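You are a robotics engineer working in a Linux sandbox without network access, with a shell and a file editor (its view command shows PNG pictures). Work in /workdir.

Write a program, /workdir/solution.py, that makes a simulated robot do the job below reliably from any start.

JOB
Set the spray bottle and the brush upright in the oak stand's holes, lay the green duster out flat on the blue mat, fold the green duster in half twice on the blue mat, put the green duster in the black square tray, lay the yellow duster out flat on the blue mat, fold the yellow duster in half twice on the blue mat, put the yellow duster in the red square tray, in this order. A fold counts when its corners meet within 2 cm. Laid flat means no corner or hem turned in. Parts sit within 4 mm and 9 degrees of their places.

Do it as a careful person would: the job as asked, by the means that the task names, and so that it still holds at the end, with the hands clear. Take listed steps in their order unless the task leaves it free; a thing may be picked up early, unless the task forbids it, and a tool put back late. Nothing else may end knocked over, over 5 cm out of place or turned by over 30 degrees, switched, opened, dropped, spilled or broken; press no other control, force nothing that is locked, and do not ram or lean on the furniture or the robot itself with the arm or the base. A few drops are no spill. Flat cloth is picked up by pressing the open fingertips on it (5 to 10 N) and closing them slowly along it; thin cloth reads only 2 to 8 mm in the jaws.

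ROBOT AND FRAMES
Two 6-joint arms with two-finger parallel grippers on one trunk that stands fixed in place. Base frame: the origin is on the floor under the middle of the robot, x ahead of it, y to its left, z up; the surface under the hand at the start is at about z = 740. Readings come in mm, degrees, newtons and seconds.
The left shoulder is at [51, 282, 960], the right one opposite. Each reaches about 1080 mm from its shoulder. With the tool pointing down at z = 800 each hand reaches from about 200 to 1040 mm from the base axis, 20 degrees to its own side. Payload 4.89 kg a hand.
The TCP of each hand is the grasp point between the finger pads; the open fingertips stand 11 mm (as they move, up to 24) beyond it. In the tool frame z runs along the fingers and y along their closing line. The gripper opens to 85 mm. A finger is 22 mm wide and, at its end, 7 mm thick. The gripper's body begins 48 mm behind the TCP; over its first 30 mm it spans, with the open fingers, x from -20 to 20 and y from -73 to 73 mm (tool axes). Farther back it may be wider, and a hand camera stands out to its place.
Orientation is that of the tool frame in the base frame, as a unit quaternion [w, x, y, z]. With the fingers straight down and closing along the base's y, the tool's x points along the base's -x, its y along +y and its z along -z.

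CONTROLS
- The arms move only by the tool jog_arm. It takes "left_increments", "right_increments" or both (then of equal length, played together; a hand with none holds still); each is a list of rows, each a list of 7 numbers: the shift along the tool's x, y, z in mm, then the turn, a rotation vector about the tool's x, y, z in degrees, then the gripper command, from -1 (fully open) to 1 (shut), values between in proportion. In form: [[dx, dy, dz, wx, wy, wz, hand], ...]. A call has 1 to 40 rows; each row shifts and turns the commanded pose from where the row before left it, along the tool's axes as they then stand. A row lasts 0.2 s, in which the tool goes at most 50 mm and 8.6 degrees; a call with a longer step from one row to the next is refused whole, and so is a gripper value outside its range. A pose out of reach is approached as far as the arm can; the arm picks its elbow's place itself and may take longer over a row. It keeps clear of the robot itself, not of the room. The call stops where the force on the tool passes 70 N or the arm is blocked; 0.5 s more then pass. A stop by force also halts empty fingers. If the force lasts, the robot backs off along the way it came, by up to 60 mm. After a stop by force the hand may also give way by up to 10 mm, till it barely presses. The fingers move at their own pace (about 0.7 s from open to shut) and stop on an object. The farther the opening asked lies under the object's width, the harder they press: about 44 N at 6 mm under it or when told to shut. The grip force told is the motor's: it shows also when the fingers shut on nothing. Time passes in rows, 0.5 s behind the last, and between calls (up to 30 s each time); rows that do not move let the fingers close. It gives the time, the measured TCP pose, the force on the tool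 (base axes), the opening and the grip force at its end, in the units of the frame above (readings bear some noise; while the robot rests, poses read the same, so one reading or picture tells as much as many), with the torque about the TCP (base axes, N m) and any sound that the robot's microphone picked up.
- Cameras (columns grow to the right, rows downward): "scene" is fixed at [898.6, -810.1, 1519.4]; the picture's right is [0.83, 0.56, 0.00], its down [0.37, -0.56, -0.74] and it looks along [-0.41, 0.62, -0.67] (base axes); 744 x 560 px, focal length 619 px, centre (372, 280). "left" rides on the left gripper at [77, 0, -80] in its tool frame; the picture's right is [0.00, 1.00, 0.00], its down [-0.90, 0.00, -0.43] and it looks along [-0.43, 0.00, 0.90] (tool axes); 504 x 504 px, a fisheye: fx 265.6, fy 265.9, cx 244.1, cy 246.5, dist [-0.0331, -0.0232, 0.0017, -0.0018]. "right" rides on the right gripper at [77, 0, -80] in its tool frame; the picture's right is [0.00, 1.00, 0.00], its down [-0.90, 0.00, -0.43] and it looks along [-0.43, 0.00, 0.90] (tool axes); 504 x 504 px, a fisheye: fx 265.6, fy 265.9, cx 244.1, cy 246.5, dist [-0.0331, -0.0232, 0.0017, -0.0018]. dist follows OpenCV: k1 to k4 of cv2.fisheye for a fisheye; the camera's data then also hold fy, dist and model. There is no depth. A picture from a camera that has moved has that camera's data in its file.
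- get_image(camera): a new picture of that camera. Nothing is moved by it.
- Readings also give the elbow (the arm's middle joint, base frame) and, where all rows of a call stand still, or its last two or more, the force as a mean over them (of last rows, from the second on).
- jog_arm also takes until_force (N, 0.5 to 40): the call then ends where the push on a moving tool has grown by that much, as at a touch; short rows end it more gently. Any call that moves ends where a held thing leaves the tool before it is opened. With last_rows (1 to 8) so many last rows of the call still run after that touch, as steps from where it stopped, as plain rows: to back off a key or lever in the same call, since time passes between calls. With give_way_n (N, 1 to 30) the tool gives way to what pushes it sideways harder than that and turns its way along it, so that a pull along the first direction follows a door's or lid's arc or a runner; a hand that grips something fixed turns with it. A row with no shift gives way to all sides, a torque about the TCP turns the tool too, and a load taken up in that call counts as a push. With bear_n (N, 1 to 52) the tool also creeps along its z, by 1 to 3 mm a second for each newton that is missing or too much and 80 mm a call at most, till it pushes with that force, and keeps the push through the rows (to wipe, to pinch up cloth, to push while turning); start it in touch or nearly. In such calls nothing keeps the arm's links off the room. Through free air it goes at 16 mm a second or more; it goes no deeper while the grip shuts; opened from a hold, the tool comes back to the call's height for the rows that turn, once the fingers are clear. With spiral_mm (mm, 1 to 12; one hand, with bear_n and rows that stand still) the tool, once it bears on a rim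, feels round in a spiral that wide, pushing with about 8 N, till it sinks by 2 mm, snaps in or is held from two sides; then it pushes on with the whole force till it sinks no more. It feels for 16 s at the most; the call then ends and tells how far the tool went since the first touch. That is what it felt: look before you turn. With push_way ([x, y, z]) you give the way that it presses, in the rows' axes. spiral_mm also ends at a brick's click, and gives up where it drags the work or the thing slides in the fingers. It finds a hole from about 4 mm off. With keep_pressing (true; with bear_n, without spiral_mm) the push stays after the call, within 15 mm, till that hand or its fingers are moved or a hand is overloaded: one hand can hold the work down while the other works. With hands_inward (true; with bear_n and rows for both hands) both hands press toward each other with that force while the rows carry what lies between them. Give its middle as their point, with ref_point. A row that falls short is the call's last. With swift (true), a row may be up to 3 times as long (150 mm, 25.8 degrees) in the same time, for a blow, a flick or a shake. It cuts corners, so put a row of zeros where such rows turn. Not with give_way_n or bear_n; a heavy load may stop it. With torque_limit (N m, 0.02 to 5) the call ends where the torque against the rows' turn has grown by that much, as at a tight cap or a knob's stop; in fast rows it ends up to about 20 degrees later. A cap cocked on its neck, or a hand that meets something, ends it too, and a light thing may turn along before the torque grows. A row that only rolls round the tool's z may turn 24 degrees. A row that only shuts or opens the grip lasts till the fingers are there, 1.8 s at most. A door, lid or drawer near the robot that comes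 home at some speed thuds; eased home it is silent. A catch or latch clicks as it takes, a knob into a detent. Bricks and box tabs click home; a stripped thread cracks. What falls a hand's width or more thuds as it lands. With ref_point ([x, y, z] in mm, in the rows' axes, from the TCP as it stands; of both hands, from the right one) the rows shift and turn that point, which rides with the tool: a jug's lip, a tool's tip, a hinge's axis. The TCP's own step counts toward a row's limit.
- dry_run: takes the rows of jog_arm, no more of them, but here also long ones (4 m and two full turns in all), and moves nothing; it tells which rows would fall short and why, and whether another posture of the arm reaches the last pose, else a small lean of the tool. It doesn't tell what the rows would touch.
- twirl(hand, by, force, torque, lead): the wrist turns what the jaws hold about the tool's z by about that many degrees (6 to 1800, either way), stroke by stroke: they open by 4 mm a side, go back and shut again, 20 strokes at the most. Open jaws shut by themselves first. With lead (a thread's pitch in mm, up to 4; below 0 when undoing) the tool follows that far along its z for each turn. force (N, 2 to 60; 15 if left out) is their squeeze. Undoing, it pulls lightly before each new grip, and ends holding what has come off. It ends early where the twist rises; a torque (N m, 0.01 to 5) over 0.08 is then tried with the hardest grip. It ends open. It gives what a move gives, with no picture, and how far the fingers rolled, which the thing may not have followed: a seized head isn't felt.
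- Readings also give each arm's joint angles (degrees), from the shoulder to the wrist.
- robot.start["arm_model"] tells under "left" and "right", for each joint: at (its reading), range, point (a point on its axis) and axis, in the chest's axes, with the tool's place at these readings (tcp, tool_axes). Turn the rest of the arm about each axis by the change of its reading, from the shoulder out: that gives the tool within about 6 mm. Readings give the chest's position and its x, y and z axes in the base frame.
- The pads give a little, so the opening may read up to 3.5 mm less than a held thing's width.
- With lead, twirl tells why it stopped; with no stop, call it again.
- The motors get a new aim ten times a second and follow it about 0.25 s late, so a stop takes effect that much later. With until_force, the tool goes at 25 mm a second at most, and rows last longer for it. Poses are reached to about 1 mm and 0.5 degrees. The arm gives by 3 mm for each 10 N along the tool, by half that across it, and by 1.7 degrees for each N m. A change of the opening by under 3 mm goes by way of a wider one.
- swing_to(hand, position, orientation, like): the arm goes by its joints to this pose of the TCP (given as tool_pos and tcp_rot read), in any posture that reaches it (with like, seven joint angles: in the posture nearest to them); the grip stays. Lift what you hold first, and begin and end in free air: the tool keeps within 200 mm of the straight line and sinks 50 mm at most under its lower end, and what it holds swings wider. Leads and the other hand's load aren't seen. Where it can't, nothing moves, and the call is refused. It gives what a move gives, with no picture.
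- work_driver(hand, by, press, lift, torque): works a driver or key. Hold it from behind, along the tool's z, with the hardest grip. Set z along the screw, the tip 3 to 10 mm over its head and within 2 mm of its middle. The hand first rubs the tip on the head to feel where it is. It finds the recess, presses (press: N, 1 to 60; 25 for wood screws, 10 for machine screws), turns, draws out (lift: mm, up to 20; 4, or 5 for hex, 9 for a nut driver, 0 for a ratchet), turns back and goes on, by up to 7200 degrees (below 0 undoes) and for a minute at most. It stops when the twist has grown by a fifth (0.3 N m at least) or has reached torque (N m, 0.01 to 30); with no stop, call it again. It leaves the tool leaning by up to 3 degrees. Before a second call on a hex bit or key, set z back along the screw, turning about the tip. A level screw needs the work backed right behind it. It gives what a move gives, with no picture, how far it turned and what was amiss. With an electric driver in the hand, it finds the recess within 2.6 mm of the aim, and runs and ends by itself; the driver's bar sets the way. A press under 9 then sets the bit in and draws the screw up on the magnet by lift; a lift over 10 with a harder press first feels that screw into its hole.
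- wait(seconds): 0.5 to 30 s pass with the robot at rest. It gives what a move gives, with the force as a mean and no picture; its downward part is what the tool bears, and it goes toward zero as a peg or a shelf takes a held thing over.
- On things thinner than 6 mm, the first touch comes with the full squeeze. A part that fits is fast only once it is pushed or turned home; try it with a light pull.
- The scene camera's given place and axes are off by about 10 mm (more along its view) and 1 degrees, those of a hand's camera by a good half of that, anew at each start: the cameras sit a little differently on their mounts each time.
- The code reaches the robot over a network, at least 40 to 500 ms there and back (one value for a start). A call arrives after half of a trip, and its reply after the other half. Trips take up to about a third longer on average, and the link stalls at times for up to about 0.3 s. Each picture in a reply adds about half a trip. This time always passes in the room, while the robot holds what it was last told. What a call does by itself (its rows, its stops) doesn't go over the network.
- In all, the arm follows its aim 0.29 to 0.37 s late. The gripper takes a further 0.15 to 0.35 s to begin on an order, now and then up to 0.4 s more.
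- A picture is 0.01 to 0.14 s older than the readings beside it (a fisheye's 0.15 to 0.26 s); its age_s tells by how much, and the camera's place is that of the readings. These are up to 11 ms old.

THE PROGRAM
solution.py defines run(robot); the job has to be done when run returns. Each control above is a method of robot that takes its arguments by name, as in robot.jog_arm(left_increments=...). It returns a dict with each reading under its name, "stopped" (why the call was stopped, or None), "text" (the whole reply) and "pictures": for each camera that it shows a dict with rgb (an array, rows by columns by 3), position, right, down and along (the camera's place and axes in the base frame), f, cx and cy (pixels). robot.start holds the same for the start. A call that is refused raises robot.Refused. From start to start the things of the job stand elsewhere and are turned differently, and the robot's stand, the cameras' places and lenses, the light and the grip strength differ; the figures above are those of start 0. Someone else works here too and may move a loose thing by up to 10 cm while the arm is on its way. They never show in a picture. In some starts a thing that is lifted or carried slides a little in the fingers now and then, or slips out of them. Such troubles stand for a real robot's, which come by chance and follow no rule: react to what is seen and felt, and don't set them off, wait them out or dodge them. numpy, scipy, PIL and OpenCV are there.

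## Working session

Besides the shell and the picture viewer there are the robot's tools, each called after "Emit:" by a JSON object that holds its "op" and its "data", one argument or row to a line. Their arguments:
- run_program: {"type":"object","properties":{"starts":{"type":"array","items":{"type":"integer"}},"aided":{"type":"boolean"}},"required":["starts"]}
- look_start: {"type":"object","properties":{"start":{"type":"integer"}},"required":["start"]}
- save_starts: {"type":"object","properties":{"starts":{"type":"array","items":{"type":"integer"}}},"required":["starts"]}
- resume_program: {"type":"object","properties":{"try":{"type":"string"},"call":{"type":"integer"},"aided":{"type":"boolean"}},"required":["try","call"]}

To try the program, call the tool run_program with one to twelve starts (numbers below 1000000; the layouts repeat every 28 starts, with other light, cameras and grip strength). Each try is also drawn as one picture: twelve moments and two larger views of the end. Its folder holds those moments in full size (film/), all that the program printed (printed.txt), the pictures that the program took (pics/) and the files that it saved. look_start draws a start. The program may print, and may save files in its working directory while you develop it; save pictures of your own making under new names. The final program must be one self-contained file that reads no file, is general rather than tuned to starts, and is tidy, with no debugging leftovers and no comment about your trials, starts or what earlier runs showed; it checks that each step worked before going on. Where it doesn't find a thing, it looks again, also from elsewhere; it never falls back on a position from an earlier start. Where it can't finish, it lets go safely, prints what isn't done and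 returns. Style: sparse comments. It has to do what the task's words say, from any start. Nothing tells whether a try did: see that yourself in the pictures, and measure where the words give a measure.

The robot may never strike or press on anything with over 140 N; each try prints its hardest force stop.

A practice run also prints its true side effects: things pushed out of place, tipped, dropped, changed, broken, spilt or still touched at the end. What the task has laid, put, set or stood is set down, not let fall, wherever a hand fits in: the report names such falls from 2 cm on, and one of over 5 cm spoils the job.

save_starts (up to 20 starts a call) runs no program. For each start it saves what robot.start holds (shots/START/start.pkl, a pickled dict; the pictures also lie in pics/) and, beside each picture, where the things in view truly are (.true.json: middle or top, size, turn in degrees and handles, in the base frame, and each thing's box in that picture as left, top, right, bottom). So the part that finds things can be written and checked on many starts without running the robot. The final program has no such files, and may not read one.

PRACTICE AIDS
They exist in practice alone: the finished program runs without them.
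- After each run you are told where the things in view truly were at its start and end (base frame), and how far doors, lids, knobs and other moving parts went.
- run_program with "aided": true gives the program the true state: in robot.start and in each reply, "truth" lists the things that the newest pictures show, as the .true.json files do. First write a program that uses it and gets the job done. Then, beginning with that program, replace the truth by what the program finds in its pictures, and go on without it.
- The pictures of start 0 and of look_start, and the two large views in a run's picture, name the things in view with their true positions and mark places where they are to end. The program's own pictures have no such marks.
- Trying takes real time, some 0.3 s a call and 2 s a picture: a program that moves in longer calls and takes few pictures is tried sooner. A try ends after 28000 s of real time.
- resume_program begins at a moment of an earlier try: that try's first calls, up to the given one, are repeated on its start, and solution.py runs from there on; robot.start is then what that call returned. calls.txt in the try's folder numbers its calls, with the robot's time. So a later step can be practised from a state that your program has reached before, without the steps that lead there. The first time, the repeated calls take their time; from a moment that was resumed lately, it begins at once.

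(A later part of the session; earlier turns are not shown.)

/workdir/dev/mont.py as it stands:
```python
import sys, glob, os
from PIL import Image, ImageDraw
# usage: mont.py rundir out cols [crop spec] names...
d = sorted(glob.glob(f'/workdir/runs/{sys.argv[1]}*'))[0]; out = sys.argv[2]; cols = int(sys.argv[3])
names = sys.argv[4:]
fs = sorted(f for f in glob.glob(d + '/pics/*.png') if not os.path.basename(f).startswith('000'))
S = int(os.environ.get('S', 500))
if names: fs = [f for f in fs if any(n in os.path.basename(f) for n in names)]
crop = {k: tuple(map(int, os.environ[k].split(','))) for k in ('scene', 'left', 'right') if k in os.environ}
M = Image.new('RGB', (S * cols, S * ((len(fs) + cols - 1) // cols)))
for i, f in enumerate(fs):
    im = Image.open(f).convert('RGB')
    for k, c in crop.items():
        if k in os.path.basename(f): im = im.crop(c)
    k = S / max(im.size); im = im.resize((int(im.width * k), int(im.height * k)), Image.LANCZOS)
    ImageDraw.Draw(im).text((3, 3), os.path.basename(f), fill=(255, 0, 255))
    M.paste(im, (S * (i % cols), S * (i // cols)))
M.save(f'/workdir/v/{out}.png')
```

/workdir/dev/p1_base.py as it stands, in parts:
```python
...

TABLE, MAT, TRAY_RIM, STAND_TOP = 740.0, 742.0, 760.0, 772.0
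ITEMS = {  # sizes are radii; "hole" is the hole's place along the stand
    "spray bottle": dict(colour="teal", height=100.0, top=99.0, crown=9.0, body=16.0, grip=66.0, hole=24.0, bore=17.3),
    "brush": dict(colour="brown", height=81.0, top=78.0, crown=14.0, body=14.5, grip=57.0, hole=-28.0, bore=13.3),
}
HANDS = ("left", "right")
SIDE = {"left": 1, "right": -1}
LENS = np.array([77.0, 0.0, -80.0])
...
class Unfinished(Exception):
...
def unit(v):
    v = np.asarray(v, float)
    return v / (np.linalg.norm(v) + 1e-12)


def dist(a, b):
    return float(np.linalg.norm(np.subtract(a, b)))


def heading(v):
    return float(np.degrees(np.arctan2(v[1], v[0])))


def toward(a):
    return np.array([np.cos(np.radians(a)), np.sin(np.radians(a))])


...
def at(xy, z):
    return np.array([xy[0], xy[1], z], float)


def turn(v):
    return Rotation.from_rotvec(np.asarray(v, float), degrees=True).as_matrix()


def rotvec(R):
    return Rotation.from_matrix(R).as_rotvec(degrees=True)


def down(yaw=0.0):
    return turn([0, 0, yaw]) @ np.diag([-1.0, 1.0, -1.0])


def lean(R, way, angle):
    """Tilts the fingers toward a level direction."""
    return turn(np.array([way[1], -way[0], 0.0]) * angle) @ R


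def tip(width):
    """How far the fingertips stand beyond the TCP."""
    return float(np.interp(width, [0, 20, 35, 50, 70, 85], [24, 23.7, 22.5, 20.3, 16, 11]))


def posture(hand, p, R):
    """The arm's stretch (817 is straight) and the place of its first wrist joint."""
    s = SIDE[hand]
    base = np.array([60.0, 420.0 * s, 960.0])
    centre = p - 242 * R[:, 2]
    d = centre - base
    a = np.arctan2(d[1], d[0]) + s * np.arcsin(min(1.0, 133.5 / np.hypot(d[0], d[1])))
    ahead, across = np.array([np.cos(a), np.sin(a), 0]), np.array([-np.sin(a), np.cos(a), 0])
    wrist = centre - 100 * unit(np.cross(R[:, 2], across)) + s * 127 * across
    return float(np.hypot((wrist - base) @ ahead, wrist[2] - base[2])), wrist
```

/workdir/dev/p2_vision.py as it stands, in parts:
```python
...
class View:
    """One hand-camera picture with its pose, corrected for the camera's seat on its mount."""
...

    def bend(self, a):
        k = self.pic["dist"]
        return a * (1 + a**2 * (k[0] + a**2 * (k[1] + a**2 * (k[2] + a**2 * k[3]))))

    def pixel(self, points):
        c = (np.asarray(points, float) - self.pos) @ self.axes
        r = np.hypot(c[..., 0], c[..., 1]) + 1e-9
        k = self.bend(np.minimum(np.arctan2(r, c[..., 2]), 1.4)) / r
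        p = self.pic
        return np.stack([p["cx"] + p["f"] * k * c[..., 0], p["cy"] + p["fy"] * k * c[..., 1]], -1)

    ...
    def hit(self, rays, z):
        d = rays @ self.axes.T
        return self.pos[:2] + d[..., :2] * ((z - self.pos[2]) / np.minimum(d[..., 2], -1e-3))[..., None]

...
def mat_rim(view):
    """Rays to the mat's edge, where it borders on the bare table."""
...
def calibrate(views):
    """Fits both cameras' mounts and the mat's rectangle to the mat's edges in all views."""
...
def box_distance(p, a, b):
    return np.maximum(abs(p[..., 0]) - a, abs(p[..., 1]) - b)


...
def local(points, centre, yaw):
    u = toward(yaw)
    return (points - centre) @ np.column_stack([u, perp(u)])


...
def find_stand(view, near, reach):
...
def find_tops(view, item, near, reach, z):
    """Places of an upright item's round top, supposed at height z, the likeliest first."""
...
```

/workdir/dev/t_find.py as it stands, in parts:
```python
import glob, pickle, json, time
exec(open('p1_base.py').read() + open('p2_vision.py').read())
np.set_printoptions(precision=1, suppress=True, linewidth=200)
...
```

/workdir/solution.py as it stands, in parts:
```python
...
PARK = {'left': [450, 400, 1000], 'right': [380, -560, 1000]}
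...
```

```bash
cd /workdir/dev; python3 - <<'E'
s=open('p2_vision.py').read()
s=s.replace('''    def bend(self, a):''','''    def hide(self, p, R, width):
        """Marks the gripper's own image as unseen."""
        hidden = np.zeros(self.clear.shape, np.uint8)
        for part in gripper_parts(width, 3)[:5]:
            hull = cv2.convexHull(np.int32(self.pixel(p + part @ R.T)))
            cv2.fillConvexPoly(hidden, hull, 1)
        self.clear &= hidden == 0

    def bend(self, a):''')
open('p2_vision.py','w').write(s)
s=open('p1_base.py').read()
s=s.replace('''def posture(''','''def gripper_parts(width, margin=0):
    """Points over the pads, links, body, camera and rear box, in the tool's frame."""
    def block(x, y, z):
        axes = [np.linspace(min(a) - margin, max(a) + margin, 4) for a in (x, y, z)]
        return np.stack(np.meshgrid(*axes), -1).reshape(-1, 3)

    w, end = width / 2, tip(width)
    parts = [block((-11, 11), (s * w, s * (w + 12)), (end - 38, end)) for s in (1, -1)]
    parts += [block((-18, 18), (s * w, s * (w + 28)), (-48, end - 38)) for s in (1, -1)]
    return parts + [block((-20, 20), (-73, 73), (-78, -48)), block((55, 100), (-22, 22), (-110, -70)),
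                    block((-75, 40), (-40, 40), (-130, -85))]


def posture(''')
open('p1_base.py','w').write(s)
E
cat > p3_motion.py <<'E'
# ------------------------------------------------------------------ motion

class Blocked(Exception):
    pass


def way(p=None, R=None, width=None, rows=1):
    """A waypoint; None keeps what the hand has."""
    return p, R, width, rows


class Arms:
    """Keeps each hand's commanded pose and turns waypoints into rows."""

    def __init__(self, robot):
        self.robot, self.state = robot, dict(robot.start)
        self.aim = {h: (*self.pose(h), 85.0) for h in HANDS}
        self.mount = {h: np.zeros(6) for h in HANDS}
        self.tint = {h: None for h in HANDS}

    def pose(self, hand):
        w, x, y, z = self.state[hand + "_tcp_rot"]
        return np.array(self.state[hand + "_tool_pos"], float), Rotation.from_quat([x, y, z, w]).as_matrix()

    def width(self, hand):
        return self.state[hand + "_grip_width"]

    def move(self, plans, step=48.0, **options):
        """Plays equally long lists of waypoints together; tells whether the call was stopped."""
        rows = {h: [] for h in plans}
        for ways in zip(*plans.values()):
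            legs, n = {}, 1
            for h, (p, R, w, least) in zip(plans, ways):
                p0, R0, w0 = self.aim[h]
                self.aim[h] = p, R, w = (p0 if p is None else np.asarray(p, float), R0 if R is None else R,
                                         w0 if w is None else w)
                legs[h] = (p - p0, R0, rotvec(R0.T @ R), w0, w)
                n = max(n, least, int(np.ceil(max(dist(p, p0) / step, np.linalg.norm(legs[h][2]) / 8.4))))
            for h, (shift, R0, spin, w0, w) in legs.items():
                for i in range(n):
                    grip = np.clip(1 - 2 * (w0 + (w - w0) * (i + 1) / n) / 85, -1, 1)
                    rows[h].append(np.r_[shift @ R0 @ turn(spin * i / n) / n, spin / n, grip].tolist())
        stopped = None
        for first in range(0, len(rows[h]), 40):
            reply = self.robot.jog_arm(**{h + "_increments": r[first:first + 40] for h, r in rows.items()}, **options)
            self.state.update(reply)
            stopped = reply["stopped"]
            if stopped:
                break
        for h in plans:
            (p, R), (p0, R0, w) = self.pose(h), self.aim[h]
            strayed = np.linalg.norm(rotvec(R.T @ R0)) > 2
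            self.aim[h] = (p if stopped or options else p + np.clip(p0 - p, -2, 2), R if strayed else R0, w)
        if stopped and not options:
            raise Blocked(stopped)
        return stopped

    def go(self, hand, p=None, R=None, width=None, rows=1, **options):
        return self.move({hand: [way(p, R, width, rows)]}, **options)

    def settle(self, hand, p):
        """Trims the level position to a fraction of a millimetre."""
        for _ in range(4):
            miss = (p - self.pose(hand)[0]) * [1, 1, 0]
            if np.linalg.norm(miss) < 0.45:
                break
            self.move({hand: [way(self.aim[hand][0] + miss), way(rows=1)]})

    def look(self, hand):
        reply = self.robot.get_image(camera=hand)
        self.state.update(reply)
        view = View(reply["pictures"][hand], self.mount[hand], self.tint[hand])
        view.hide(*self.pose(hand), min(self.width(hand), 85))
        return view

    def look_from(self, hand, lens, yaw=0.0, pitch=0.0, first=()):
        """Takes a picture with the lens at that place, or as near to it as the arm reaches."""
        R = lean(down(yaw), toward(yaw), pitch)
        p = np.asarray(lens, float) - R @ LENS
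        while posture(hand, p, R)[0] > STRETCH:
            p -= at(unit(p[:2] - [60, 420 * SIDE[hand]]) * 5, 0)
        self.move({hand: [*first, way(p, R), way(rows=2)]})
        return self.look(hand)

    def rise(self, hands, z):
        plans = {}
        for h in hands:
            p, R, _ = self.aim[h]
            p = at(p, max(p[2], z))
            while posture(h, p, R)[0] > STRETCH + 8:
                p -= at(unit(p[:2] - [60, 420 * SIDE[h]]) * 3, 0)
            plans[h] = [way(p)]
        self.move(plans)

    def park(self, *hands):
        away = [h for h in hands if dist(self.aim[h][0], PARK[h]) > 20]
        if any(self.aim[h][0][2] < 870 for h in away):
            self.rise(away, 900)
        if away:
            self.move({h: [way(PARK[h], down(), 85)] for h in away})


E
python3 - <<'E'
s=open('/workdir/dev/p1_base.py').read()
s=s.replace('UP = np','''PARK = {"left": np.array([430.0, 400.0, 1000.0]), "right": np.array([400.0, -520.0, 1000.0])}
STRETCH = 798.0
UP = np''')
open('/workdir/dev/p1_base.py','w').write(s)
E
cat > p4_items.py <<'E'
# ------------------------------------------------------------ the work place

class Bench:
    """The mat's place, found together with the cameras' mounts."""

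    def __init__(self, arms):
        self.arms = arms
        arms.park("right")
        for lens in ([600, 80, 1120], [720, -60, 1120], [720, 220, 1120], [500, 80, 1200]):
            first = arms.look_from("left", lens)
            rim = mat_rim(first)
            if len(rim) > 100:
                break
        else:
            raise Unfinished("the blue mat was not found")
        middle = np.array(cv2.minAreaRect(np.float32(first.hit(rim, MAT)))[0])
        views = {"left": [first], "right": []}
        for shift in (0, 30):
            for h in HANDS:
                s = SIDE[h]
                arms.park(*set(HANDS) - {h})
                for dx, dy, z, yaw, pitch in ((-120, 60, 1080, 0, 0), (-60, 60, 960, -90, 0), (-60, -30, 1020, 70, -15)):
                    views[h].append(arms.look_from(h, at(middle + [dx, (dy + shift) * s], z + shift), yaw * s, pitch))
            fit = calibrate(views)
            if fit:
                break
        else:
            raise Unfinished("the cameras could not be calibrated on the mat")
        arms.mount, self.mat, self.half = fit[:3]
        arms.tint = {h: np.median([v.tint for v in views[h]], 0) for h in HANDS}

    def survey(self):
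        """Views of the table to the right of the mat, from ever other places."""
        self.arms.park("left")
        self.arms.rise(["right"], 900)
        for dx, dy, z in ((-130, -430, 1130), (0, -480, 1100), (-150, -300, 1100), (-200, -560, 1080), (40, -280, 1060)):
            yield self.arms.look_from("right", at(self.mat + [dx, dy], z))


# ------------------------------------------------------- bottle and brush

def hole_place(stand, item):
    return stand[0] + toward(stand[1]) * item["hole"]


def room(p, R, width, posts, held=0.0):
    """The gripper's least distance from upright things, each given as place and top."""
    points = p + np.vstack(gripper_parts(width)) @ R.T
    gaps = [60.0]
    for xy, top in posts:
        gaps.append(np.maximum(np.linalg.norm(points[:, :2] - xy, axis=1) - 16, points[:, 2] - top).min())
        if held:
            gaps.append(max(dist(p[:2], xy) - 32, p[2] - held - top))
    return min(gaps)


def best_grasp(xy, z, hover, width, pitch, posts):
    """Worth and orientation of the best grasp with that pitch."""
    outward = heading(xy - [60, -420])
    best = (-1e9, down())
    for yaw in outward + np.arange(-100, 101, 10):
        R = lean(down(yaw), toward(yaw), pitch)
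        over = max(posture("right", at(xy, h), R)[0] for h in (z, hover)) - STRETCH
        worth = min(room(at(xy, z), R, width, posts), 18) - abs(yaw - outward) / 25 - 2 * max(over, 0)
        best = max(best, (worth, R), key=lambda b: b[0])
    return best


class Seating:
    """Sets the bottle and the brush into the stand with the right hand."""

    def __init__(self, arms, bench):
        self.arms, self.bench = arms, bench
        self.stand, self.spots = None, {}

    def spot(self, view, name, near, reach):
        item = ITEMS[name]
        for c in find_tops(view, item, near, reach, TABLE + item["top"]):
            behind = view.pos[:2] + (c - view.pos[:2]) * (view.pos[2] - STAND_TOP) / (view.pos[2] - TABLE - item["top"])
            if name == "brush" and min(dist(behind, hole_place(self.stand, i)) for i in ITEMS.values()) < 14:
                continue
            if box_distance(local(c, *self.stand), 55, 30) > 0:
                return c
        return None

    def find(self, names):
        middle = self.bench.mat + [0, -400]
        self.stand, self.spots = None, {}
        for view in self.bench.survey():
            self.stand = self.stand or find_stand(view, middle, 380)
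            for name in names:
                if self.stand and self.spots.get(name) is None:
                    self.spots[name] = self.spot(view, name, middle, 380)
            if self.stand and all(self.spots[n] is not None for n in names):
                return
        if not self.stand or self.spots[names[0]] is None:
            raise Unfinished(f"the {names[0] if self.stand else 'oak stand'} was not found")

    def posts(self, name):
        return [(xy, TABLE + ITEMS[n]["height"] + 5) for n, xy in self.spots.items() if n != name and xy is not None]

    def plan(self, name):
        item, posts = ITEMS[name], self.posts(name)
        z, best = TABLE + item["grip"], (-1e9,)
        for pitch in (0, 6, 12, 18, 24):
            pick = best_grasp(self.spots[name], z, TABLE + item["height"] + 36, 2 * item["body"] + 22, pitch, posts)
            put = best_grasp(hole_place(self.stand, item), z + 4, z + 48, 2 * item["body"] + 14, pitch, posts)
            best = max(best, (min(pick[0], put[0]) - pitch / 3, pick[1], put[1]), key=lambda b: b[0])
        return best[1:]

    def pick(self, name):
        """Grasps the item; gives the orientation planned for setting it down."""
        arms, item = self.arms, ITEMS[name]
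        opening, hover = 2 * item["body"] + 22, TABLE + item["height"] + 36
        view = arms.look_from("right", at(self.spots[name] - [20, 0], 985))
        for close in (False, True, True, True):
            seen = self.spot(view, name, self.spots[name], 130)
            if seen is None:
                return None
            moved, self.spots[name] = dist(seen, self.spots[name]), seen
            if close and moved < 4:
                break
            R, R_put = self.plan(name)
            arms.move({"right": [way(at(seen, max(hover, 880)), R, opening), way(at(seen, hover)), way(rows=2)]})
            view = arms.look("right")
        else:
            return None
        goal = arms.aim["right"][0] * [1, 1, 0] + UP * (TABLE + item["grip"])
        if arms.go("right", goal, step=15, until_force=5):
            return None
        arms.settle("right", at((goal[:2] + seen) / 2, goal[2]))
        arms.move({"right": [way(width=2 * item["body"] - 2, rows=4), way(width=0), way(rows=1)]})
        return R_put if arms.width("right") > item["body"] else None

    def route(self, name, goal, R):
        """Waypoints to above the hole, low and round the other item where that can be."""
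        item, posts = ITEMS[name], self.posts(name)
        p0, R0, _ = self.arms.aim["right"]
        detours = [xy + toward(a) * r for xy, _ in posts for r in (75, 110) for a in range(0, 360, 30)]
        routes = []
        for z in (goal[2], TABLE + 115 + item["grip"]):
            for via in [(p0[:2] + goal[:2]) / 2] + detours:
                marks = [at(p0, z), at(via, z), at(goal, z)]
                poses = [(marks[i] + (marks[i + 1] - marks[i]) * t, R0 @ turn(rotvec(R0.T @ R) * (i + t) / 2))
                         for i in (0, 1) for t in np.linspace(0, 1, 9)]
                gap = min(room(p, Q, 32, posts, item["grip"]) for p, Q in poses)
                over = max(posture("right", p, Q)[0] for p, Q in poses) - STRETCH
                cost = dist(*marks[:2]) + dist(*marks[1:]) + 3 * z + 60 * max(12 - gap, 0) + 40 * max(over, 0)
                routes.append((cost, [way(marks[0], rows=3), way(*poses[8]), way(marks[2], R), way(goal)]))
        return min(routes, key=lambda r: r[0])[1]

    def insert(self, name, R):
        arms, item = self.arms, ITEMS[name]
        hover = STAND_TOP + item["grip"] + 12
        for _ in range(3):
            goal = at(hole_place(self.stand, item), hover)
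            arms.move({"right": self.route(name, goal, R) + [way(rows=2)]}, step=25)
            if arms.width("right") < item["body"]:
                return
            self.stand = find_stand(arms.look("right"), self.stand[0], 170) or self.stand
            if dist(hole_place(self.stand, item), goal[:2]) < 8:
                break
            R = self.plan(name)[1]
        goal = at(hole_place(self.stand, item), hover)
        arms.settle("right", goal)
        arms.go("right", arms.aim["right"][0] - UP * 48, step=5, until_force=5)
        if arms.pose("right")[0][2] - item["grip"] > STAND_TOP - 14:
            R = arms.aim["right"][1]
            arms.go("right", rows=4, bear_n=10, spiral_mm=6, push_way=(-UP @ R).tolist())
        arms.move({"right": [way(width=2 * item["body"] + 14, rows=3), way(rows=2)]})

    def seated(self, name):
        arms, item = self.arms, ITEMS[name]
        view = arms.look_from("right", at(hole_place(self.stand, item) - [70, 0], 990))
        self.stand = find_stand(view, self.stand[0], 170) or self.stand
        hole = hole_place(self.stand, item)
        return any(dist(c, hole) < 4.5 for c in find_tops(view, item, hole, 50, TABLE + 4 + item["top"]))

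    def seat(self, name, done):
        arms = self.arms
        for _ in range(5):
            self.find([name] + [n for n in ITEMS if n != name and n not in done])
            self.spots.update({n: hole_place(self.stand, ITEMS[n]) for n in done})
            R = self.pick(name)
            if R is not None:
                self.insert(name, R)
            arms.go("right", width=2 * ITEMS[name]["body"] + 14)
            arms.rise(["right"], 880)
            arms.go("right", width=85)
            if R is not None and self.seated(name):
                return
        raise Unfinished(f"the {name} is not in its hole")


E
cat > dbg.py <<'E'

# ---- development hooks
import pickle, json, sys
np.set_printoptions(precision=1, suppress=True, linewidth=200)
LOG = []; TRUTH = {}
def log(*a):
    LOG.append(' '.join(str(x) for x in a)); open('log.txt', 'a').write(LOG[-1] + '\n')
class Spy:
    def __init__(s, r): s.r = r; s.start = r.start; s.Refused = r.Refused; s.n = 0; s.note(r.start)
    def note(s, r):
        tr = r.get('truth')
        if tr:
            for t in (tr['things'] if isinstance(tr, dict) else tr): TRUTH[t['name']] = t
    def where(s):
        f = sys._getframe(2); o = []
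        while f and len(o) < 4 and f.f_code.co_name != 'run':
            if f.f_code.co_name not in ('move', 'go', 'look', 'looked', '<genexpr>'): o.append(f'{f.f_code.co_name}:{f.f_lineno}')
            f = f.f_back
        return '<'.join(o)
    def jog_arm(s, **k):
        s.n += 1; r = s.r.jog_arm(**k); o = {a: b for a, b in k.items() if 'increments' not in a}
        log(f'#{s.n} t={r["t"]}', s.where(), o or '', *[f'| {h[0]} {r[h+"_tool_pos"]} F{r[h+"_ft_force"]} w{r[h+"_grip_width"]}' for h in HANDS if h + '_increments' in k], r['stopped'] or '',
            ' ~ ' + r['text'][:300].replace('\n', ' / ') if 'spiral_mm' in k else '', *['SOUND ' + l for l in r['text'].split('\n') if 'sound' in l.lower() or 'heard' in l.lower()])
        return r
    def wait(s, **k):
        s.n += 1; return s.r.wait(**k)
    def get_image(s, camera):
        s.n += 1; r = s.r.get_image(camera=camera); s.note(r); log(f'#{s.n} t={r["t"]} PIC', camera, s.where()); return r
_look = Arms.look
def looked(self, hand):
    v = _look(self, hand)
    pic = {k: x for k, x in v.pic.items() if k != 'rgb'}
    pickle.dump(dict(pic=pic, mount=self.mount[hand], tint=self.tint[hand], pose=self.pose(hand), w=self.width(hand), truth=dict(TRUTH), hand=hand, where=self.robot.where()), open(f'v{self.robot.n:03d}.pkl', 'wb'))
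    return v
Arms.look = looked
def tr(n):
    t = TRUTH.get(n)
    return t and {k: t[k] for k in ('centre', 'top', 'yaw', 'tilt', 'foot_top_z', 'corners', 'top_z') if k in t}
E
cat > m_items.py <<'E'
def run(robot):
    arms = Arms(Spy(robot))
    bench = Bench(arms)
    log('mat', bench.mat, tr('blue mat'), arms.mount)
    s = Seating(arms, bench); done = []
    for name in ITEMS:
        try:
            s.seat(name, done); print(name, 'ok', arms.state['t'])
        except (Unfinished, Blocked) as e:
            print('FAIL', e); break
        done.append(name)
        log(name, s.stand, tr('oak stand'), tr('spray bottle'), tr('dusting brush'))
    arms.park(*HANDS)
E
cat p1_base.py p2_vision.py p3_motion.py p4_items.py dbg.py m_items.py > ../solution.py; python3 -c "exec(open('../solution.py').read())"
```

```text
(no output)
```

Emit:
{"op": "run_program", "data": {
  "starts": [13,2],
  "aided": true
}}

```text
start 13: the program crashed; ended at 5 s after 3 calls; force stops 0; side effects: none; picture: runs/010_start13/film.png
truly, at the start (base frame, mm): oak stand middle [979.0, -520.0, 756.0], turned 66.0 degrees; spray bottle middle [811.0, -515.0, 790.0], turned 94.0 degrees; dusting brush middle [734.0, -461.0, 780.0], turned -69.0 degrees; green duster middle [716.0, 314.0, 751.0]; blue mat top [835.0, -5.0, 742.0], turned -90.0 degrees; duster tray black top [726.0, -300.0, 744.0], turned -95.0 degrees; yellow duster middle [982.0, 350.0, 753.0]; duster tray red top [955.0, -321.0, 744.0], turned -77.0 degrees; square tray middle [726.0, -300.0, 750.0], turned -95.0 degrees
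truly, at the end (base frame, mm): oak stand middle [979.0, -520.0, 756.0], turned 66.0 degrees; spray bottle middle [811.0, -515.0, 790.0], turned 94.0 degrees; dusting brush middle [734.0, -461.0, 780.0], turned -69.0 degrees; green duster middle [716.0, 314.0, 751.0]; blue mat top [835.0, -5.0, 742.0], turned -90.0 degrees; duster tray black top [726.0, -300.0, 744.0], turned -95.0 degrees; yellow duster middle [982.0, 350.0, 753.0]; duster tray red top [955.0, -321.0, 744.0], turned -77.0 degrees
Traceback (most recent call last):
  File "solution.py", line 688, in run
    bench = Bench(arms)
  File "solution.py", line 463, in __init__
    first = arms.look_from("left", lens)
  File "solution.py", line 434, in look_from
    return self.look(hand)
           ~~~~~~~~~^^^^^^
  File "solution.py", line 678, in looked
    v = _look(self, hand)
  File "solution.py", line 421, in look
    reply = self.robot.get_image(camera=hand)
  File "solution.py", line 675, in get_image
    s.n += 1; r = s.r.get_image(camera=camera); s.note(r); log(f'#{s.n} t={r["t"]} PIC', camera, s.where()); return r
                                                                           ~^^^^^
KeyError: 't'

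start 2: the program crashed; ended at 4 s after 3 calls; force stops 0; side effects: none; picture: runs/010_start2/film.png
truly, at the start (base frame, mm): oak stand middle [738.0, -509.0, 756.0], turned -30.0 degrees; spray bottle middle [567.0, -556.0, 790.0], turned 78.0 degrees; dusting brush middle [579.0, -487.0, 780.0], turned 69.0 degrees; green duster middle [570.0, 314.0, 751.0]; blue mat top [685.0, -5.0, 742.0], turned -90.0 degrees; duster tray black top [553.0, -294.0, 744.0], turned -85.0 degrees; yellow duster middle [833.0, 340.0, 753.0]; duster tray red top [792.0, -311.0, 744.0], turned -116.0 degrees
truly, at the end (base frame, mm): oak stand middle [738.0, -509.0, 756.0], turned -30.0 degrees; spray bottle middle [567.0, -556.0, 790.0], turned 78.0 degrees; dusting brush middle [579.0, -487.0, 780.0], turned 69.0 degrees; green duster middle [570.0, 314.0, 751.0]; blue mat top [685.0, -5.0, 742.0], turned -90.0 degrees; duster tray black top [553.0, -294.0, 744.0], turned -85.0 degrees; yellow duster middle [833.0, 340.0, 753.0]; duster tray red top [792.0, -311.0, 744.0], turned -116.0 degrees; square tray middle [553.0, -294.0, 750.0], turned -85.0 degrees
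Traceback (most recent call last):
  File "solution.py", line 688, in run
    bench = Bench(arms)
  File "solution.py", line 463, in __init__
    first = arms.look_from("left", lens)
  File "solution.py", line 434, in look_from
    return self.look(hand)
           ~~~~~~~~~^^^^^^
  File "solution.py", line 678, in looked
    v = _look(self, hand)
  File "solution.py", line 421, in look
    reply = self.robot.get_image(camera=hand)
  File "solution.py", line 675, in get_image
    s.n += 1; r = s.r.get_image(camera=camera); s.note(r); log(f'#{s.n} t={r["t"]} PIC', camera, s.where()); return r
                                                                           ~^^^^^
KeyError: 't'
```

```bash
cd /workdir/dev; sed -i 's/log(f.#{s.n} t={r\["t"\]} PIC., camera/log(f"#{s.n} PIC", camera/' dbg.py; grep -n PIC dbg.py; cat p1_base.py p2_vision.py p3_motion.py p4_items.py dbg.py m_items.py > ../solution.py
```

```text
28:        s.n += 1; r = s.r.get_image(camera=camera); s.note(r); log(f"#{s.n} PIC", camera, s.where()); return r
```

Emit:
{"op": "run_program", "data": {
  "starts": [13,2],
  "aided": true
}}

```text
start 13: the program ran to its end; ended at 117 s after 63 calls; force stops 0; side effects: none; picture: runs/011_start13/film.png
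truly, at the start (base frame, mm): oak stand middle [979.0, -520.0, 756.0], turned 66.0 degrees; spray bottle middle [811.0, -515.0, 790.0], turned 94.0 degrees; dusting brush middle [734.0, -461.0, 780.0], turned -69.0 degrees; green duster middle [716.0, 314.0, 751.0]; blue mat top [835.0, -5.0, 742.0], turned -90.0 degrees; duster tray black top [726.0, -300.0, 744.0], turned -95.0 degrees; yellow duster middle [982.0, 350.0, 753.0]; duster tray red top [955.0, -321.0, 744.0], turned -77.0 degrees; square tray middle [726.0, -300.0, 750.0], turned -95.0 degrees
truly, at the end (base frame, mm): oak stand middle [978.0, -523.0, 756.0], turned 66.0 degrees; spray bottle middle [968.0, -545.0, 798.0], turned 92.0 degrees; dusting brush middle [989.0, -497.0, 788.0], turned -21.0 degrees; green duster middle [716.0, 314.0, 751.0]; blue mat top [835.0, -5.0, 742.0], turned -90.0 degrees; duster tray black top [726.0, -300.0, 744.0], turned -95.0 degrees; yellow duster middle [982.0, 350.0, 753.0]; duster tray red top [955.0, -321.0, 744.0], turned -77.0 degrees
spray bottle ok 72.8
brush ok 112.6

start 2: the program ran to its end; ended at 97 s after 56 calls; force stops 0; side effects: none; picture: runs/011_start2/film.png
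truly, at the start (base frame, mm): oak stand middle [738.0, -509.0, 756.0], turned -30.0 degrees; spray bottle middle [567.0, -556.0, 790.0], turned 78.0 degrees; dusting brush middle [579.0, -487.0, 780.0], turned 69.0 degrees; green duster middle [570.0, 314.0, 751.0]; blue mat top [685.0, -5.0, 742.0], turned -90.0 degrees; duster tray black top [553.0, -294.0, 744.0], turned -85.0 degrees; yellow duster middle [833.0, 340.0, 753.0]; duster tray red top [792.0, -311.0, 744.0], turned -116.0 degrees
truly, at the end (base frame, mm): oak stand middle [738.0, -509.0, 756.0], turned -30.0 degrees; spray bottle middle [716.0, -498.0, 798.0], turned 136.0 degrees; dusting brush middle [764.0, -524.0, 788.0], turned 58.0 degrees; green duster middle [570.0, 314.0, 751.0]; blue mat top [685.0, -5.0, 742.0], turned -90.0 degrees; duster tray black top [553.0, -294.0, 744.0], turned -85.0 degrees; yellow duster middle [833.0, 340.0, 753.0]; duster tray red top [792.0, -311.0, 744.0], turned -116.0 degrees; square tray middle [553.0, -294.0, 750.0], turned -85.0 degrees
spray bottle ok 62.1
brush ok 94.0
```

```bash
cd /workdir/dev; grep -v "look_from" ../runs/011_start13/log.txt | cut -c1-330 | tail -42; S=380 python3 mont.py 011_start13 m 5 025 027 029 031 033 035 037 039 04 05 06
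```

```text
#1 t=2.2 park:451<__init__:461  | r [398.2, -519.1, 998.1] F[0.0, -0.5, 0.1] w85.3  
#10 t=19.4 park:451<__init__:474  | l [428.7, 396.5, 997.2] F[-1.0, 0.6, -0.5] w85.1  
mat [834.9  -5.8] {'top': [835.0, -5.0, 742.0], 'yaw': -90.0} {'left': array([  5.7,  -2. , -15.8,  -0.3,   0. ,  -0.3]), 'right': array([ 5.9, -0.2,  2.3,  0.5,  0. , -0.3])}
#17 t=34.9 rise:444<survey:488<find:542<seat:635  | r [776.4, -29.7, 923.7] F[0.0, 0.2, -0.4] w85.3  
#22 t=43.8 pick:577<seat:637  | r [811.6, -515.0, 874.5] F[-0.6, -0.3, -0.1] w54.5  
#23 PIC right pick:578<seat:637
#24 t=47.7 pick:582<seat:637 {'until_force': 5} | r [811.8, -514.8, 804.6] F[-0.4, -0.3, 0.3] w54.5  
#25 t=49.0 settle:418<pick:584<seat:637  | r [810.2, -515.3, 804.4] F[0.6, 0.4, 0.0] w54.5  
#26 t=50.2 settle:418<pick:584<seat:637  | r [810.2, -516.3, 804.4] F[0.1, -0.3, -0.6] w54.5  
#27 t=51.5 settle:418<pick:584<seat:637  | r [811.0, -514.7, 804.4] F[0.2, -0.4, -0.4] w54.5  
#28 t=52.7 settle:418<pick:584<seat:637  | r [811.0, -514.8, 804.5] F[-0.3, -0.8, -0.2] w54.5  
#29 t=55.6 pick:585<seat:637  | r [811.2, -515.5, 804.5] F[0.0, 0.6, 1.0] w31.9  
#30 t=60.5 insert:610<seat:639  | r [965.8, -543.0, 850.0] F[0.0, 1.0, -0.5] w31.9  
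#31 PIC right insert:613<seat:639
#32 t=62.4 settle:418<insert:618<seat:639  | r [968.1, -543.3, 849.9] F[-0.3, 0.7, 0.3] w31.9  
#33 t=64.9 insert:619<seat:639 {'until_force': 5} | r [967.6, -546.1, 817.2] F[0.2, 0.1, 0.8] w31.9 stopped in row 9 (right hand): the force on the tool changed by as much as was asked; the commanded pose now lies on the row's line, as far along as the tool got 
#34 t=67.1 insert:623<seat:639  | r [967.3, -545.3, 817.2] F[0.1, -0.3, 0.4] w45.5  
#35 t=68.2 seat:640  | r [967.3, -545.3, 817.2] F[0.7, -0.2, -0.4] w45.5  
#36 t=69.5 rise:444<seat:641  | r [968.6, -545.1, 880.5] F[0.7, 0.3, 0.3] w45.5  
#37 t=71.2 seat:642  | r [968.5, -545.1, 880.9] F[-0.3, 0.1, 1.0] w85.1  
spray bottle (array([ 976.9, -523.5]), np.float64(246.3747073371085)) {'centre': [978.0, -523.0, 756.0], 'yaw': 66.0, 'tilt': 0, 'foot_top_z': [740.0, 772.0]} {'centre': [968.0, -545.0, 798.0], 'yaw': 92.0, 'tilt': 0, 'foot_top_z': [748.0, 848.0]} {'centre': [734.0, -461.0, 780.0], 'yaw': -69.0, 'tilt': 0, 'foot_top_z': [740.0, 
#40 t=74.5 rise:444<survey:488<find:542<seat:635  | r [935.0, -535.5, 907.9] F[1.2, 0.2, 0.0] w85.1  
#45 t=82.4 pick:577<seat:637  | r [733.4, -460.3, 854.7] F[0.2, -0.7, 0.3] w51.2  
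#46 PIC right pick:578<seat:637
#47 t=85.9 pick:582<seat:637 {'until_force': 5} | r [733.5, -458.2, 796.2] F[0.0, 0.8, 0.3] w51.2  
#48 t=87.2 settle:418<pick:584<seat:637  | r [734.5, -462.2, 796.8] F[-0.6, -0.5, 0.5] w51.2  
#49 t=88.4 settle:418<pick:584<seat:637  | r [734.2, -461.1, 796.5] F[0.4, -0.2, -0.4] w51.2  
#50 t=89.7 settle:418<pick:584<seat:637  | r [733.1, -461.5, 796.5] F[-0.5, -0.4, 0.1] w51.2  
#51 t=90.9 settle:418<pick:584<seat:637  | r [732.8, -460.4, 797.6] F[0.6, -0.7, 0.4] w51.2  
#52 t=93.5 pick:585<seat:637  | r [732.8, -460.4, 797.6] F[0.6, -0.3, -0.2] w26.9  
#53 t=99.3 insert:610<seat:639  | r [989.5, -499.0, 840.3] F[-0.3, -0.1, -0.7] w26.9  
#54 PIC right insert:613<seat:639
#55 t=101.2 settle:418<insert:618<seat:639  | r [988.9, -497.3, 840.1] F[-0.4, -0.9, 0.0] w26.9  
#56 t=103.8 insert:619<seat:639 {'until_force': 5} | r [987.5, -498.4, 805.6] F[0.8, 0.2, 1.3] w26.9 stopped in row 10 (right hand): the force on the tool changed by as much as was asked; the commanded pose now lies on the row's line, as far along as the tool got 
#57 t=106.1 insert:623<seat:639  | r [987.5, -498.4, 805.6] F[0.7, -0.5, 0.7] w43.4  
#58 t=107.1 seat:640  | r [987.5, -498.4, 805.6] F[-0.1, -0.5, -0.2] w43.4  
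#59 t=108.4 rise:444<seat:641  | r [985.5, -498.8, 877.9] F[0.1, -0.3, 0.5] w43.4  
#60 t=110.2 seat:642  | r [985.6, -498.6, 878.1] F[0.1, 0.2, 0.4] w85.2  
brush (array([ 975.7, -523.3]), np.float64(246.0892262903363)) {'centre': [978.0, -523.0, 756.0], 'yaw': 66.0, 'tilt': 0, 'foot_top_z': [740.0, 772.0]} {'centre': [968.0, -545.0, 798.0], 'yaw': 92.0, 'tilt': 0, 'foot_top_z': [748.0, 848.0]} {'centre': [989.0, -497.0, 788.0], 'yaw': -21.0, 'tilt': 0, 'foot_top_z': [748.0, 829.0]}
#63 t=116.6 park:451  | r [396.5, -516.1, 1000.0] F[0.5, 0.1, 0.1] w85.2  
```

View /workdir/v/m.png

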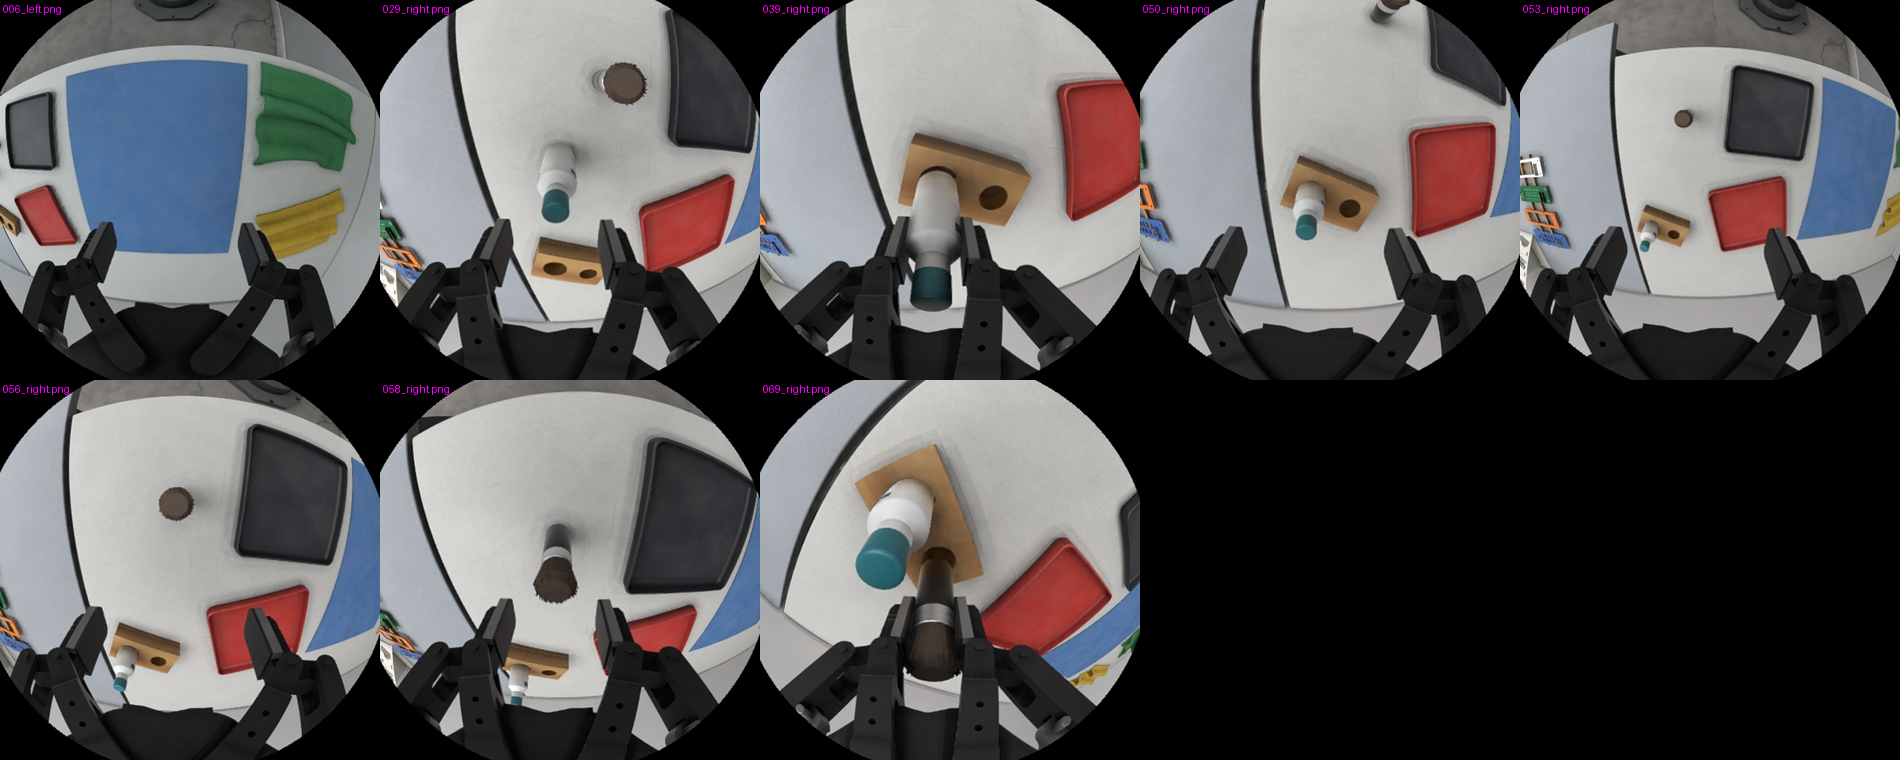

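```bash
cd /workdir/dev; python3 - <<'E'
s=open('p4_items.py').read()
s=s.replace('TABLE + 4 + item["top"]','HOLE_FLOOR + item["top"]').replace('TABLE + ITEMS[n]["height"] + 5','HOLE_FLOOR + ITEMS[n]["height"]').replace('z + 4, z + 48','z + 8, z + 48')
open('p4_items.py','w').write(s)
s=open('p1_base.py').read()
s=s.replace('TABLE, MAT, TRAY_RIM, STAND_TOP = 740.0, 742.0, 760.0, 772.0','TABLE, MAT, HOLE_FLOOR, TRAY_RIM, STAND_TOP = 740.0, 742.0, 748.0, 760.0, 772.0')
open('p1_base.py','w').write(s)
s=open('dbg.py').read()
s+='''
_move = Arms.move
def moved(self, plans, step=48.0, **o):
    last = {}
    for h, ws in plans.items():
        p = self.aim[h][0]
        for w in ws: p = p if w[0] is None else np.asarray(w[0], float)
        last[h] = p
    r = _move(self, plans, step, **o)
    if not o: open('err.txt', 'a').write(''.join(f'{self.robot.n} {h[0]} {self.pose(h)[0] - last[h]} {rotvec(self.pose(h)[1] @ self.aim[h][1].T)}\\n' for h in plans))
    return r
Arms.move = moved
'''
s=s.replace("('move', 'go',","('move', 'moved', 'go',").replace("r['stopped'] or ''","(r['stopped'] or '')[:90]")
open('dbg.py','w').write(s)
E
cat p1_base.py p2_vision.py p3_motion.py p4_items.py dbg.py m_items.py > ../solution.py
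```

```text
(no output)
```

Emit:
{"op": "run_program", "data": {
  "starts": [4,5,6,7,8,9,10,11],
  "aided": true
}}

```text
start 4: the program ran to its end; ended at 164 s after 87 calls; force stops 0; side effects: none; picture: runs/012_start4/film.png
truly, at the start (base frame, mm): oak stand middle [584.0, -511.0, 756.0], turned 58.0 degrees; spray bottle middle [810.0, -506.0, 790.0], turned -33.0 degrees; dusting brush middle [495.0, -424.0, 780.0], turned -86.0 degrees; green duster middle [571.0, 325.0, 751.0]; blue mat top [685.0, -5.0, 742.0], turned -90.0 degrees; duster tray black top [591.0, -280.0, 744.0], turned -91.0 degrees; yellow duster middle [864.0, 349.0, 753.0]; duster tray red top [817.0, -304.0, 744.0], turned -105.0 degrees
truly, at the end (base frame, mm): oak stand middle [487.0, -400.0, 756.0], turned -8.0 degrees; spray bottle middle [463.0, -397.0, 798.0], turned -39.0 degrees; dusting brush middle [515.0, -403.0, 788.0], turned -123.0 degrees; green duster middle [571.0, 325.0, 751.0]; blue mat top [685.0, -5.0, 742.0], turned -90.0 degrees; duster tray black top [591.0, -280.0, 744.0], turned -91.0 degrees; yellow duster middle [864.0, 349.0, 753.0]; duster tray red top [817.0, -304.0, 744.0], turned -105.0 degrees; square tray middle [591.0, -280.0, 750.0], turned -91.0 degrees
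spray bottle ok 125.3
brush ok 162.1

start 5: the program ran to its end; ended at 110 s after 62 calls; force stops 0; side effects: none; picture: runs/012_start5/film.png
truly, at the start (base frame, mm): oak stand middle [559.0, -497.0, 756.0], turned 85.0 degrees; spray bottle middle [799.0, -458.0, 790.0], turned 27.0 degrees; dusting brush middle [659.0, -470.0, 780.0], turned -172.0 degrees; green duster middle [558.0, 307.0, 751.0]; blue mat top [685.0, -5.0, 742.0], turned -90.0 degrees; duster tray black top [565.0, -316.0, 744.0], turned -98.0 degrees; yellow duster middle [822.0, 361.0, 753.0]; duster tray red top [780.0, -290.0, 744.0], turned -92.0 degrees; square tray middle [565.0, -316.0, 750.0], turned -98.0 degrees; square tray middle [780.0, -290.0, 750.0], turned -92.0 degrees
truly, at the end (base frame, mm): oak stand middle [560.0, -497.0, 756.0], turned 85.0 degrees; spray bottle middle [556.0, -522.0, 798.0], turned 18.0 degrees; dusting brush middle [562.0, -468.0, 788.0], turned 107.0 degrees; green duster middle [558.0, 307.0, 751.0]; blue mat top [685.0, -5.0, 742.0], turned -90.0 degrees; duster tray black top [565.0, -316.0, 744.0], turned -98.0 degrees; yellow duster middle [822.0, 361.0, 753.0]; duster tray red top [780.0, -290.0, 744.0], turned -92.0 degrees; square tray middle [565.0, -316.0, 750.0], turned -98.0 degrees
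spray bottle ok 73.7
brush ok 108.0

start 6: the program ran to its end; ended at 109 s after 63 calls; force stops 0; side effects: none; picture: runs/012_start6/film.png
truly, at the start (base frame, mm): oak stand middle [776.0, -469.0, 756.0], turned 163.0 degrees; spray bottle middle [504.0, -462.0, 790.0], turned 164.0 degrees; dusting brush middle [564.0, -474.0, 780.0], turned -70.0 degrees; green duster middle [582.0, 394.0, 751.0]; blue mat top [685.0, 45.0, 742.0], turned -90.0 degrees; duster tray black top [573.0, -279.0, 744.0], turned -89.0 degrees; yellow duster middle [832.0, 382.0, 753.0]; duster tray red top [779.0, -281.0, 744.0], turned -81.0 degrees; square tray middle [573.0, -279.0, 750.0], turned -89.0 degrees; square tray middle [779.0, -281.0, 750.0], turned -81.0 degrees
truly, at the end (base frame, mm): oak stand middle [776.0, -469.0, 756.0], turned 163.0 degrees; spray bottle middle [799.0, -475.0, 798.0], turned 165.0 degrees; dusting brush middle [750.0, -460.0, 788.0], turned -78.0 degrees; green duster middle [582.0, 394.0, 751.0]; blue mat top [685.0, 45.0, 742.0], turned -90.0 degrees; duster tray black top [573.0, -279.0, 744.0], turned -89.0 degrees; yellow duster middle [832.0, 382.0, 753.0]; duster tray red top [779.0, -281.0, 744.0], turned -81.0 degrees; square tray middle [573.0, -279.0, 750.0], turned -89.0 degrees
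spray bottle ok 70.8
brush ok 106.1

start 7: the program ran to its end; ended at 114 s after 59 calls; force stops 0; side effects: none; picture: runs/012_start7/film.png
truly, at the start (base frame, mm): oak stand middle [687.0, -396.0, 756.0], turned 169.0 degrees; spray bottle middle [885.0, -476.0, 790.0], turned 158.0 degrees; dusting brush middle [790.0, -460.0, 780.0], turned -69.0 degrees; green duster middle [675.0, 397.0, 751.0]; blue mat top [785.0, 45.0, 742.0], turned -90.0 degrees; duster tray black top [692.0, -232.0, 744.0], turned -88.0 degrees; yellow duster middle [906.0, 411.0, 753.0]; duster tray red top [913.0, -264.0, 744.0], turned -79.0 degrees; square tray middle [692.0, -232.0, 750.0], turned -88.0 degrees; square tray middle [913.0, -264.0, 750.0], turned -79.0 degrees
truly, at the end (base frame, mm): oak stand middle [687.0, -396.0, 756.0], turned 169.0 degrees; spray bottle middle [711.0, -402.0, 798.0], turned 164.0 degrees; dusting brush middle [660.0, -390.0, 788.0], turned -73.0 degrees; green duster middle [675.0, 397.0, 751.0]; blue mat top [785.0, 45.0, 742.0], turned -90.0 degrees; duster tray black top [692.0, -232.0, 744.0], turned -88.0 degrees; yellow duster middle [906.0, 411.0, 753.0]; duster tray red top [913.0, -264.0, 744.0], turned -79.0 degrees
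spray bottle ok 71.3
brush ok 111.0

start 8: the program ran to its end; ended at 122 s after 64 calls; force stops 0; side effects: none; picture: runs/012_start8/film.png
truly, at the start (base frame, mm): oak stand middle [759.0, -470.0, 756.0], turned -37.0 degrees; spray bottle middle [498.0, -432.0, 790.0], turned -48.0 degrees; dusting brush middle [575.0, -466.0, 780.0], turned -79.0 degrees; green duster middle [562.0, 382.0, 751.0]; blue mat top [685.0, 45.0, 742.0], turned -90.0 degrees; duster tray black top [561.0, -276.0, 744.0], turned -94.0 degrees; yellow duster middle [854.0, 414.0, 753.0]; duster tray red top [778.0, -283.0, 744.0], turned -74.0 degrees; square tray middle [561.0, -276.0, 750.0], turned -94.0 degrees; square tray middle [778.0, -283.0, 750.0], turned -74.0 degrees
truly, at the end (base frame, mm): oak stand middle [758.0, -471.0, 756.0], turned -37.0 degrees; spray bottle middle [738.0, -456.0, 798.0], turned -49.0 degrees; dusting brush middle [782.0, -488.0, 788.0], turned -99.0 degrees; green duster middle [562.0, 382.0, 751.0]; blue mat top [685.0, 45.0, 742.0], turned -90.0 degrees; duster tray black top [561.0, -276.0, 744.0], turned -94.0 degrees; yellow duster middle [854.0, 414.0, 753.0]; duster tray red top [778.0, -283.0, 744.0], turned -74.0 degrees; square tray middle [561.0, -276.0, 750.0], turned -94.0 degrees
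spray bottle ok 77.2
brush ok 118.7

start 9: the program ran to its end; ended at 107 s after 64 calls; force stops 0; side effects: none; picture: runs/012_start9/film.png
truly, at the start (base frame, mm): oak stand middle [811.0, -435.0, 756.0], turned 173.0 degrees; spray bottle middle [578.0, -366.0, 790.0], turned -91.0 degrees; dusting brush middle [705.0, -374.0, 780.0], turned 44.0 degrees; green duster middle [680.0, 421.0, 751.0]; blue mat top [785.0, 45.0, 742.0], turned -90.0 degrees; duster tray black top [671.0, -231.0, 744.0], turned -92.0 degrees; yellow duster middle [936.0, 352.0, 753.0]; duster tray red top [885.0, -261.0, 744.0], turned -85.0 degrees; square tray middle [671.0, -231.0, 750.0], turned -92.0 degrees; square tray middle [885.0, -261.0, 750.0], turned -85.0 degrees
truly, at the end (base frame, mm): oak stand middle [811.0, -435.0, 756.0], turned 173.0 degrees; spray bottle middle [835.0, -438.0, 798.0], turned -98.0 degrees; dusting brush middle [784.0, -432.0, 788.0], turned 39.0 degrees; green duster middle [680.0, 421.0, 751.0]; blue mat top [785.0, 45.0, 742.0], turned -90.0 degrees; duster tray black top [671.0, -231.0, 744.0], turned -92.0 degrees; yellow duster middle [936.0, 352.0, 753.0]; duster tray red top [885.0, -261.0, 744.0], turned -85.0 degrees
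spray bottle ok 69.1
brush ok 103.9

start 10: the program ran to its end; ended at 109 s after 61 calls; force stops 0; side effects: none; picture: runs/012_start10/film.png
truly, at the start (base frame, mm): oak stand middle [687.0, -433.0, 756.0], turned -69.0 degrees; spray bottle middle [936.0, -482.0, 790.0], turned -53.0 degrees; dusting brush middle [867.0, -495.0, 780.0], turned 107.0 degrees; green duster middle [659.0, 361.0, 751.0]; blue mat top [785.0, 45.0, 742.0], turned -90.0 degrees; duster tray black top [654.0, -237.0, 744.0], turned -93.0 degrees; yellow duster middle [937.0, 402.0, 753.0]; duster tray red top [863.0, -284.0, 744.0], turned -78.0 degrees; square tray middle [654.0, -237.0, 750.0], turned -93.0 degrees; square tray middle [863.0, -284.0, 750.0], turned -78.0 degrees
truly, at the end (base frame, mm): oak stand middle [687.0, -433.0, 756.0], turned -69.0 degrees; spray bottle middle [678.0, -410.0, 798.0], turned -48.0 degrees; dusting brush middle [698.0, -459.0, 788.0], turned 48.0 degrees; green duster middle [659.0, 361.0, 751.0]; blue mat top [785.0, 45.0, 742.0], turned -90.0 degrees; duster tray black top [654.0, -237.0, 744.0], turned -93.0 degrees; yellow duster middle [937.0, 402.0, 753.0]; duster tray red top [863.0, -284.0, 744.0], turned -78.0 degrees
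spray bottle ok 68.2
brush ok 106.2

start 11: the program ran to its end; ended at 109 s after 50 calls; force stops 0; side effects: none; picture: runs/012_start11/film.png
truly, at the start (base frame, mm): oak stand middle [729.0, -476.0, 756.0], turned 117.0 degrees; spray bottle middle [560.0, -429.0, 790.0], turned -120.0 degrees; dusting brush middle [627.0, -462.0, 780.0], turned 83.0 degrees; green duster middle [578.0, 353.0, 751.0]; blue mat top [685.0, 45.0, 742.0], turned -90.0 degrees; duster tray black top [586.0, -242.0, 744.0], turned -92.0 degrees; yellow duster middle [827.0, 439.0, 753.0]; duster tray red top [781.0, -253.0, 744.0], turned -86.0 degrees; square tray middle [586.0, -242.0, 750.0], turned -92.0 degrees; square tray middle [781.0, -253.0, 750.0], turned -86.0 degrees
truly, at the end (base frame, mm): oak stand middle [770.0, -544.0, 756.0], turned 133.0 degrees; spray bottle middle [688.0, -496.0, 768.0], turned -104.0 degrees; dusting brush middle [627.0, -462.0, 780.0], turned 83.0 degrees; green duster middle [578.0, 353.0, 751.0]; blue mat top [685.0, 45.0, 742.0], turned -90.0 degrees; duster tray black top [586.0, -242.0, 744.0], turned -92.0 degrees; yellow duster middle [827.0, 439.0, 753.0]; duster tray red top [781.0, -253.0, 744.0], turned -86.0 degrees; square tray middle [586.0, -242.0, 750.0], turned -92.0 degrees
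FAIL the spray bottle was not found
```

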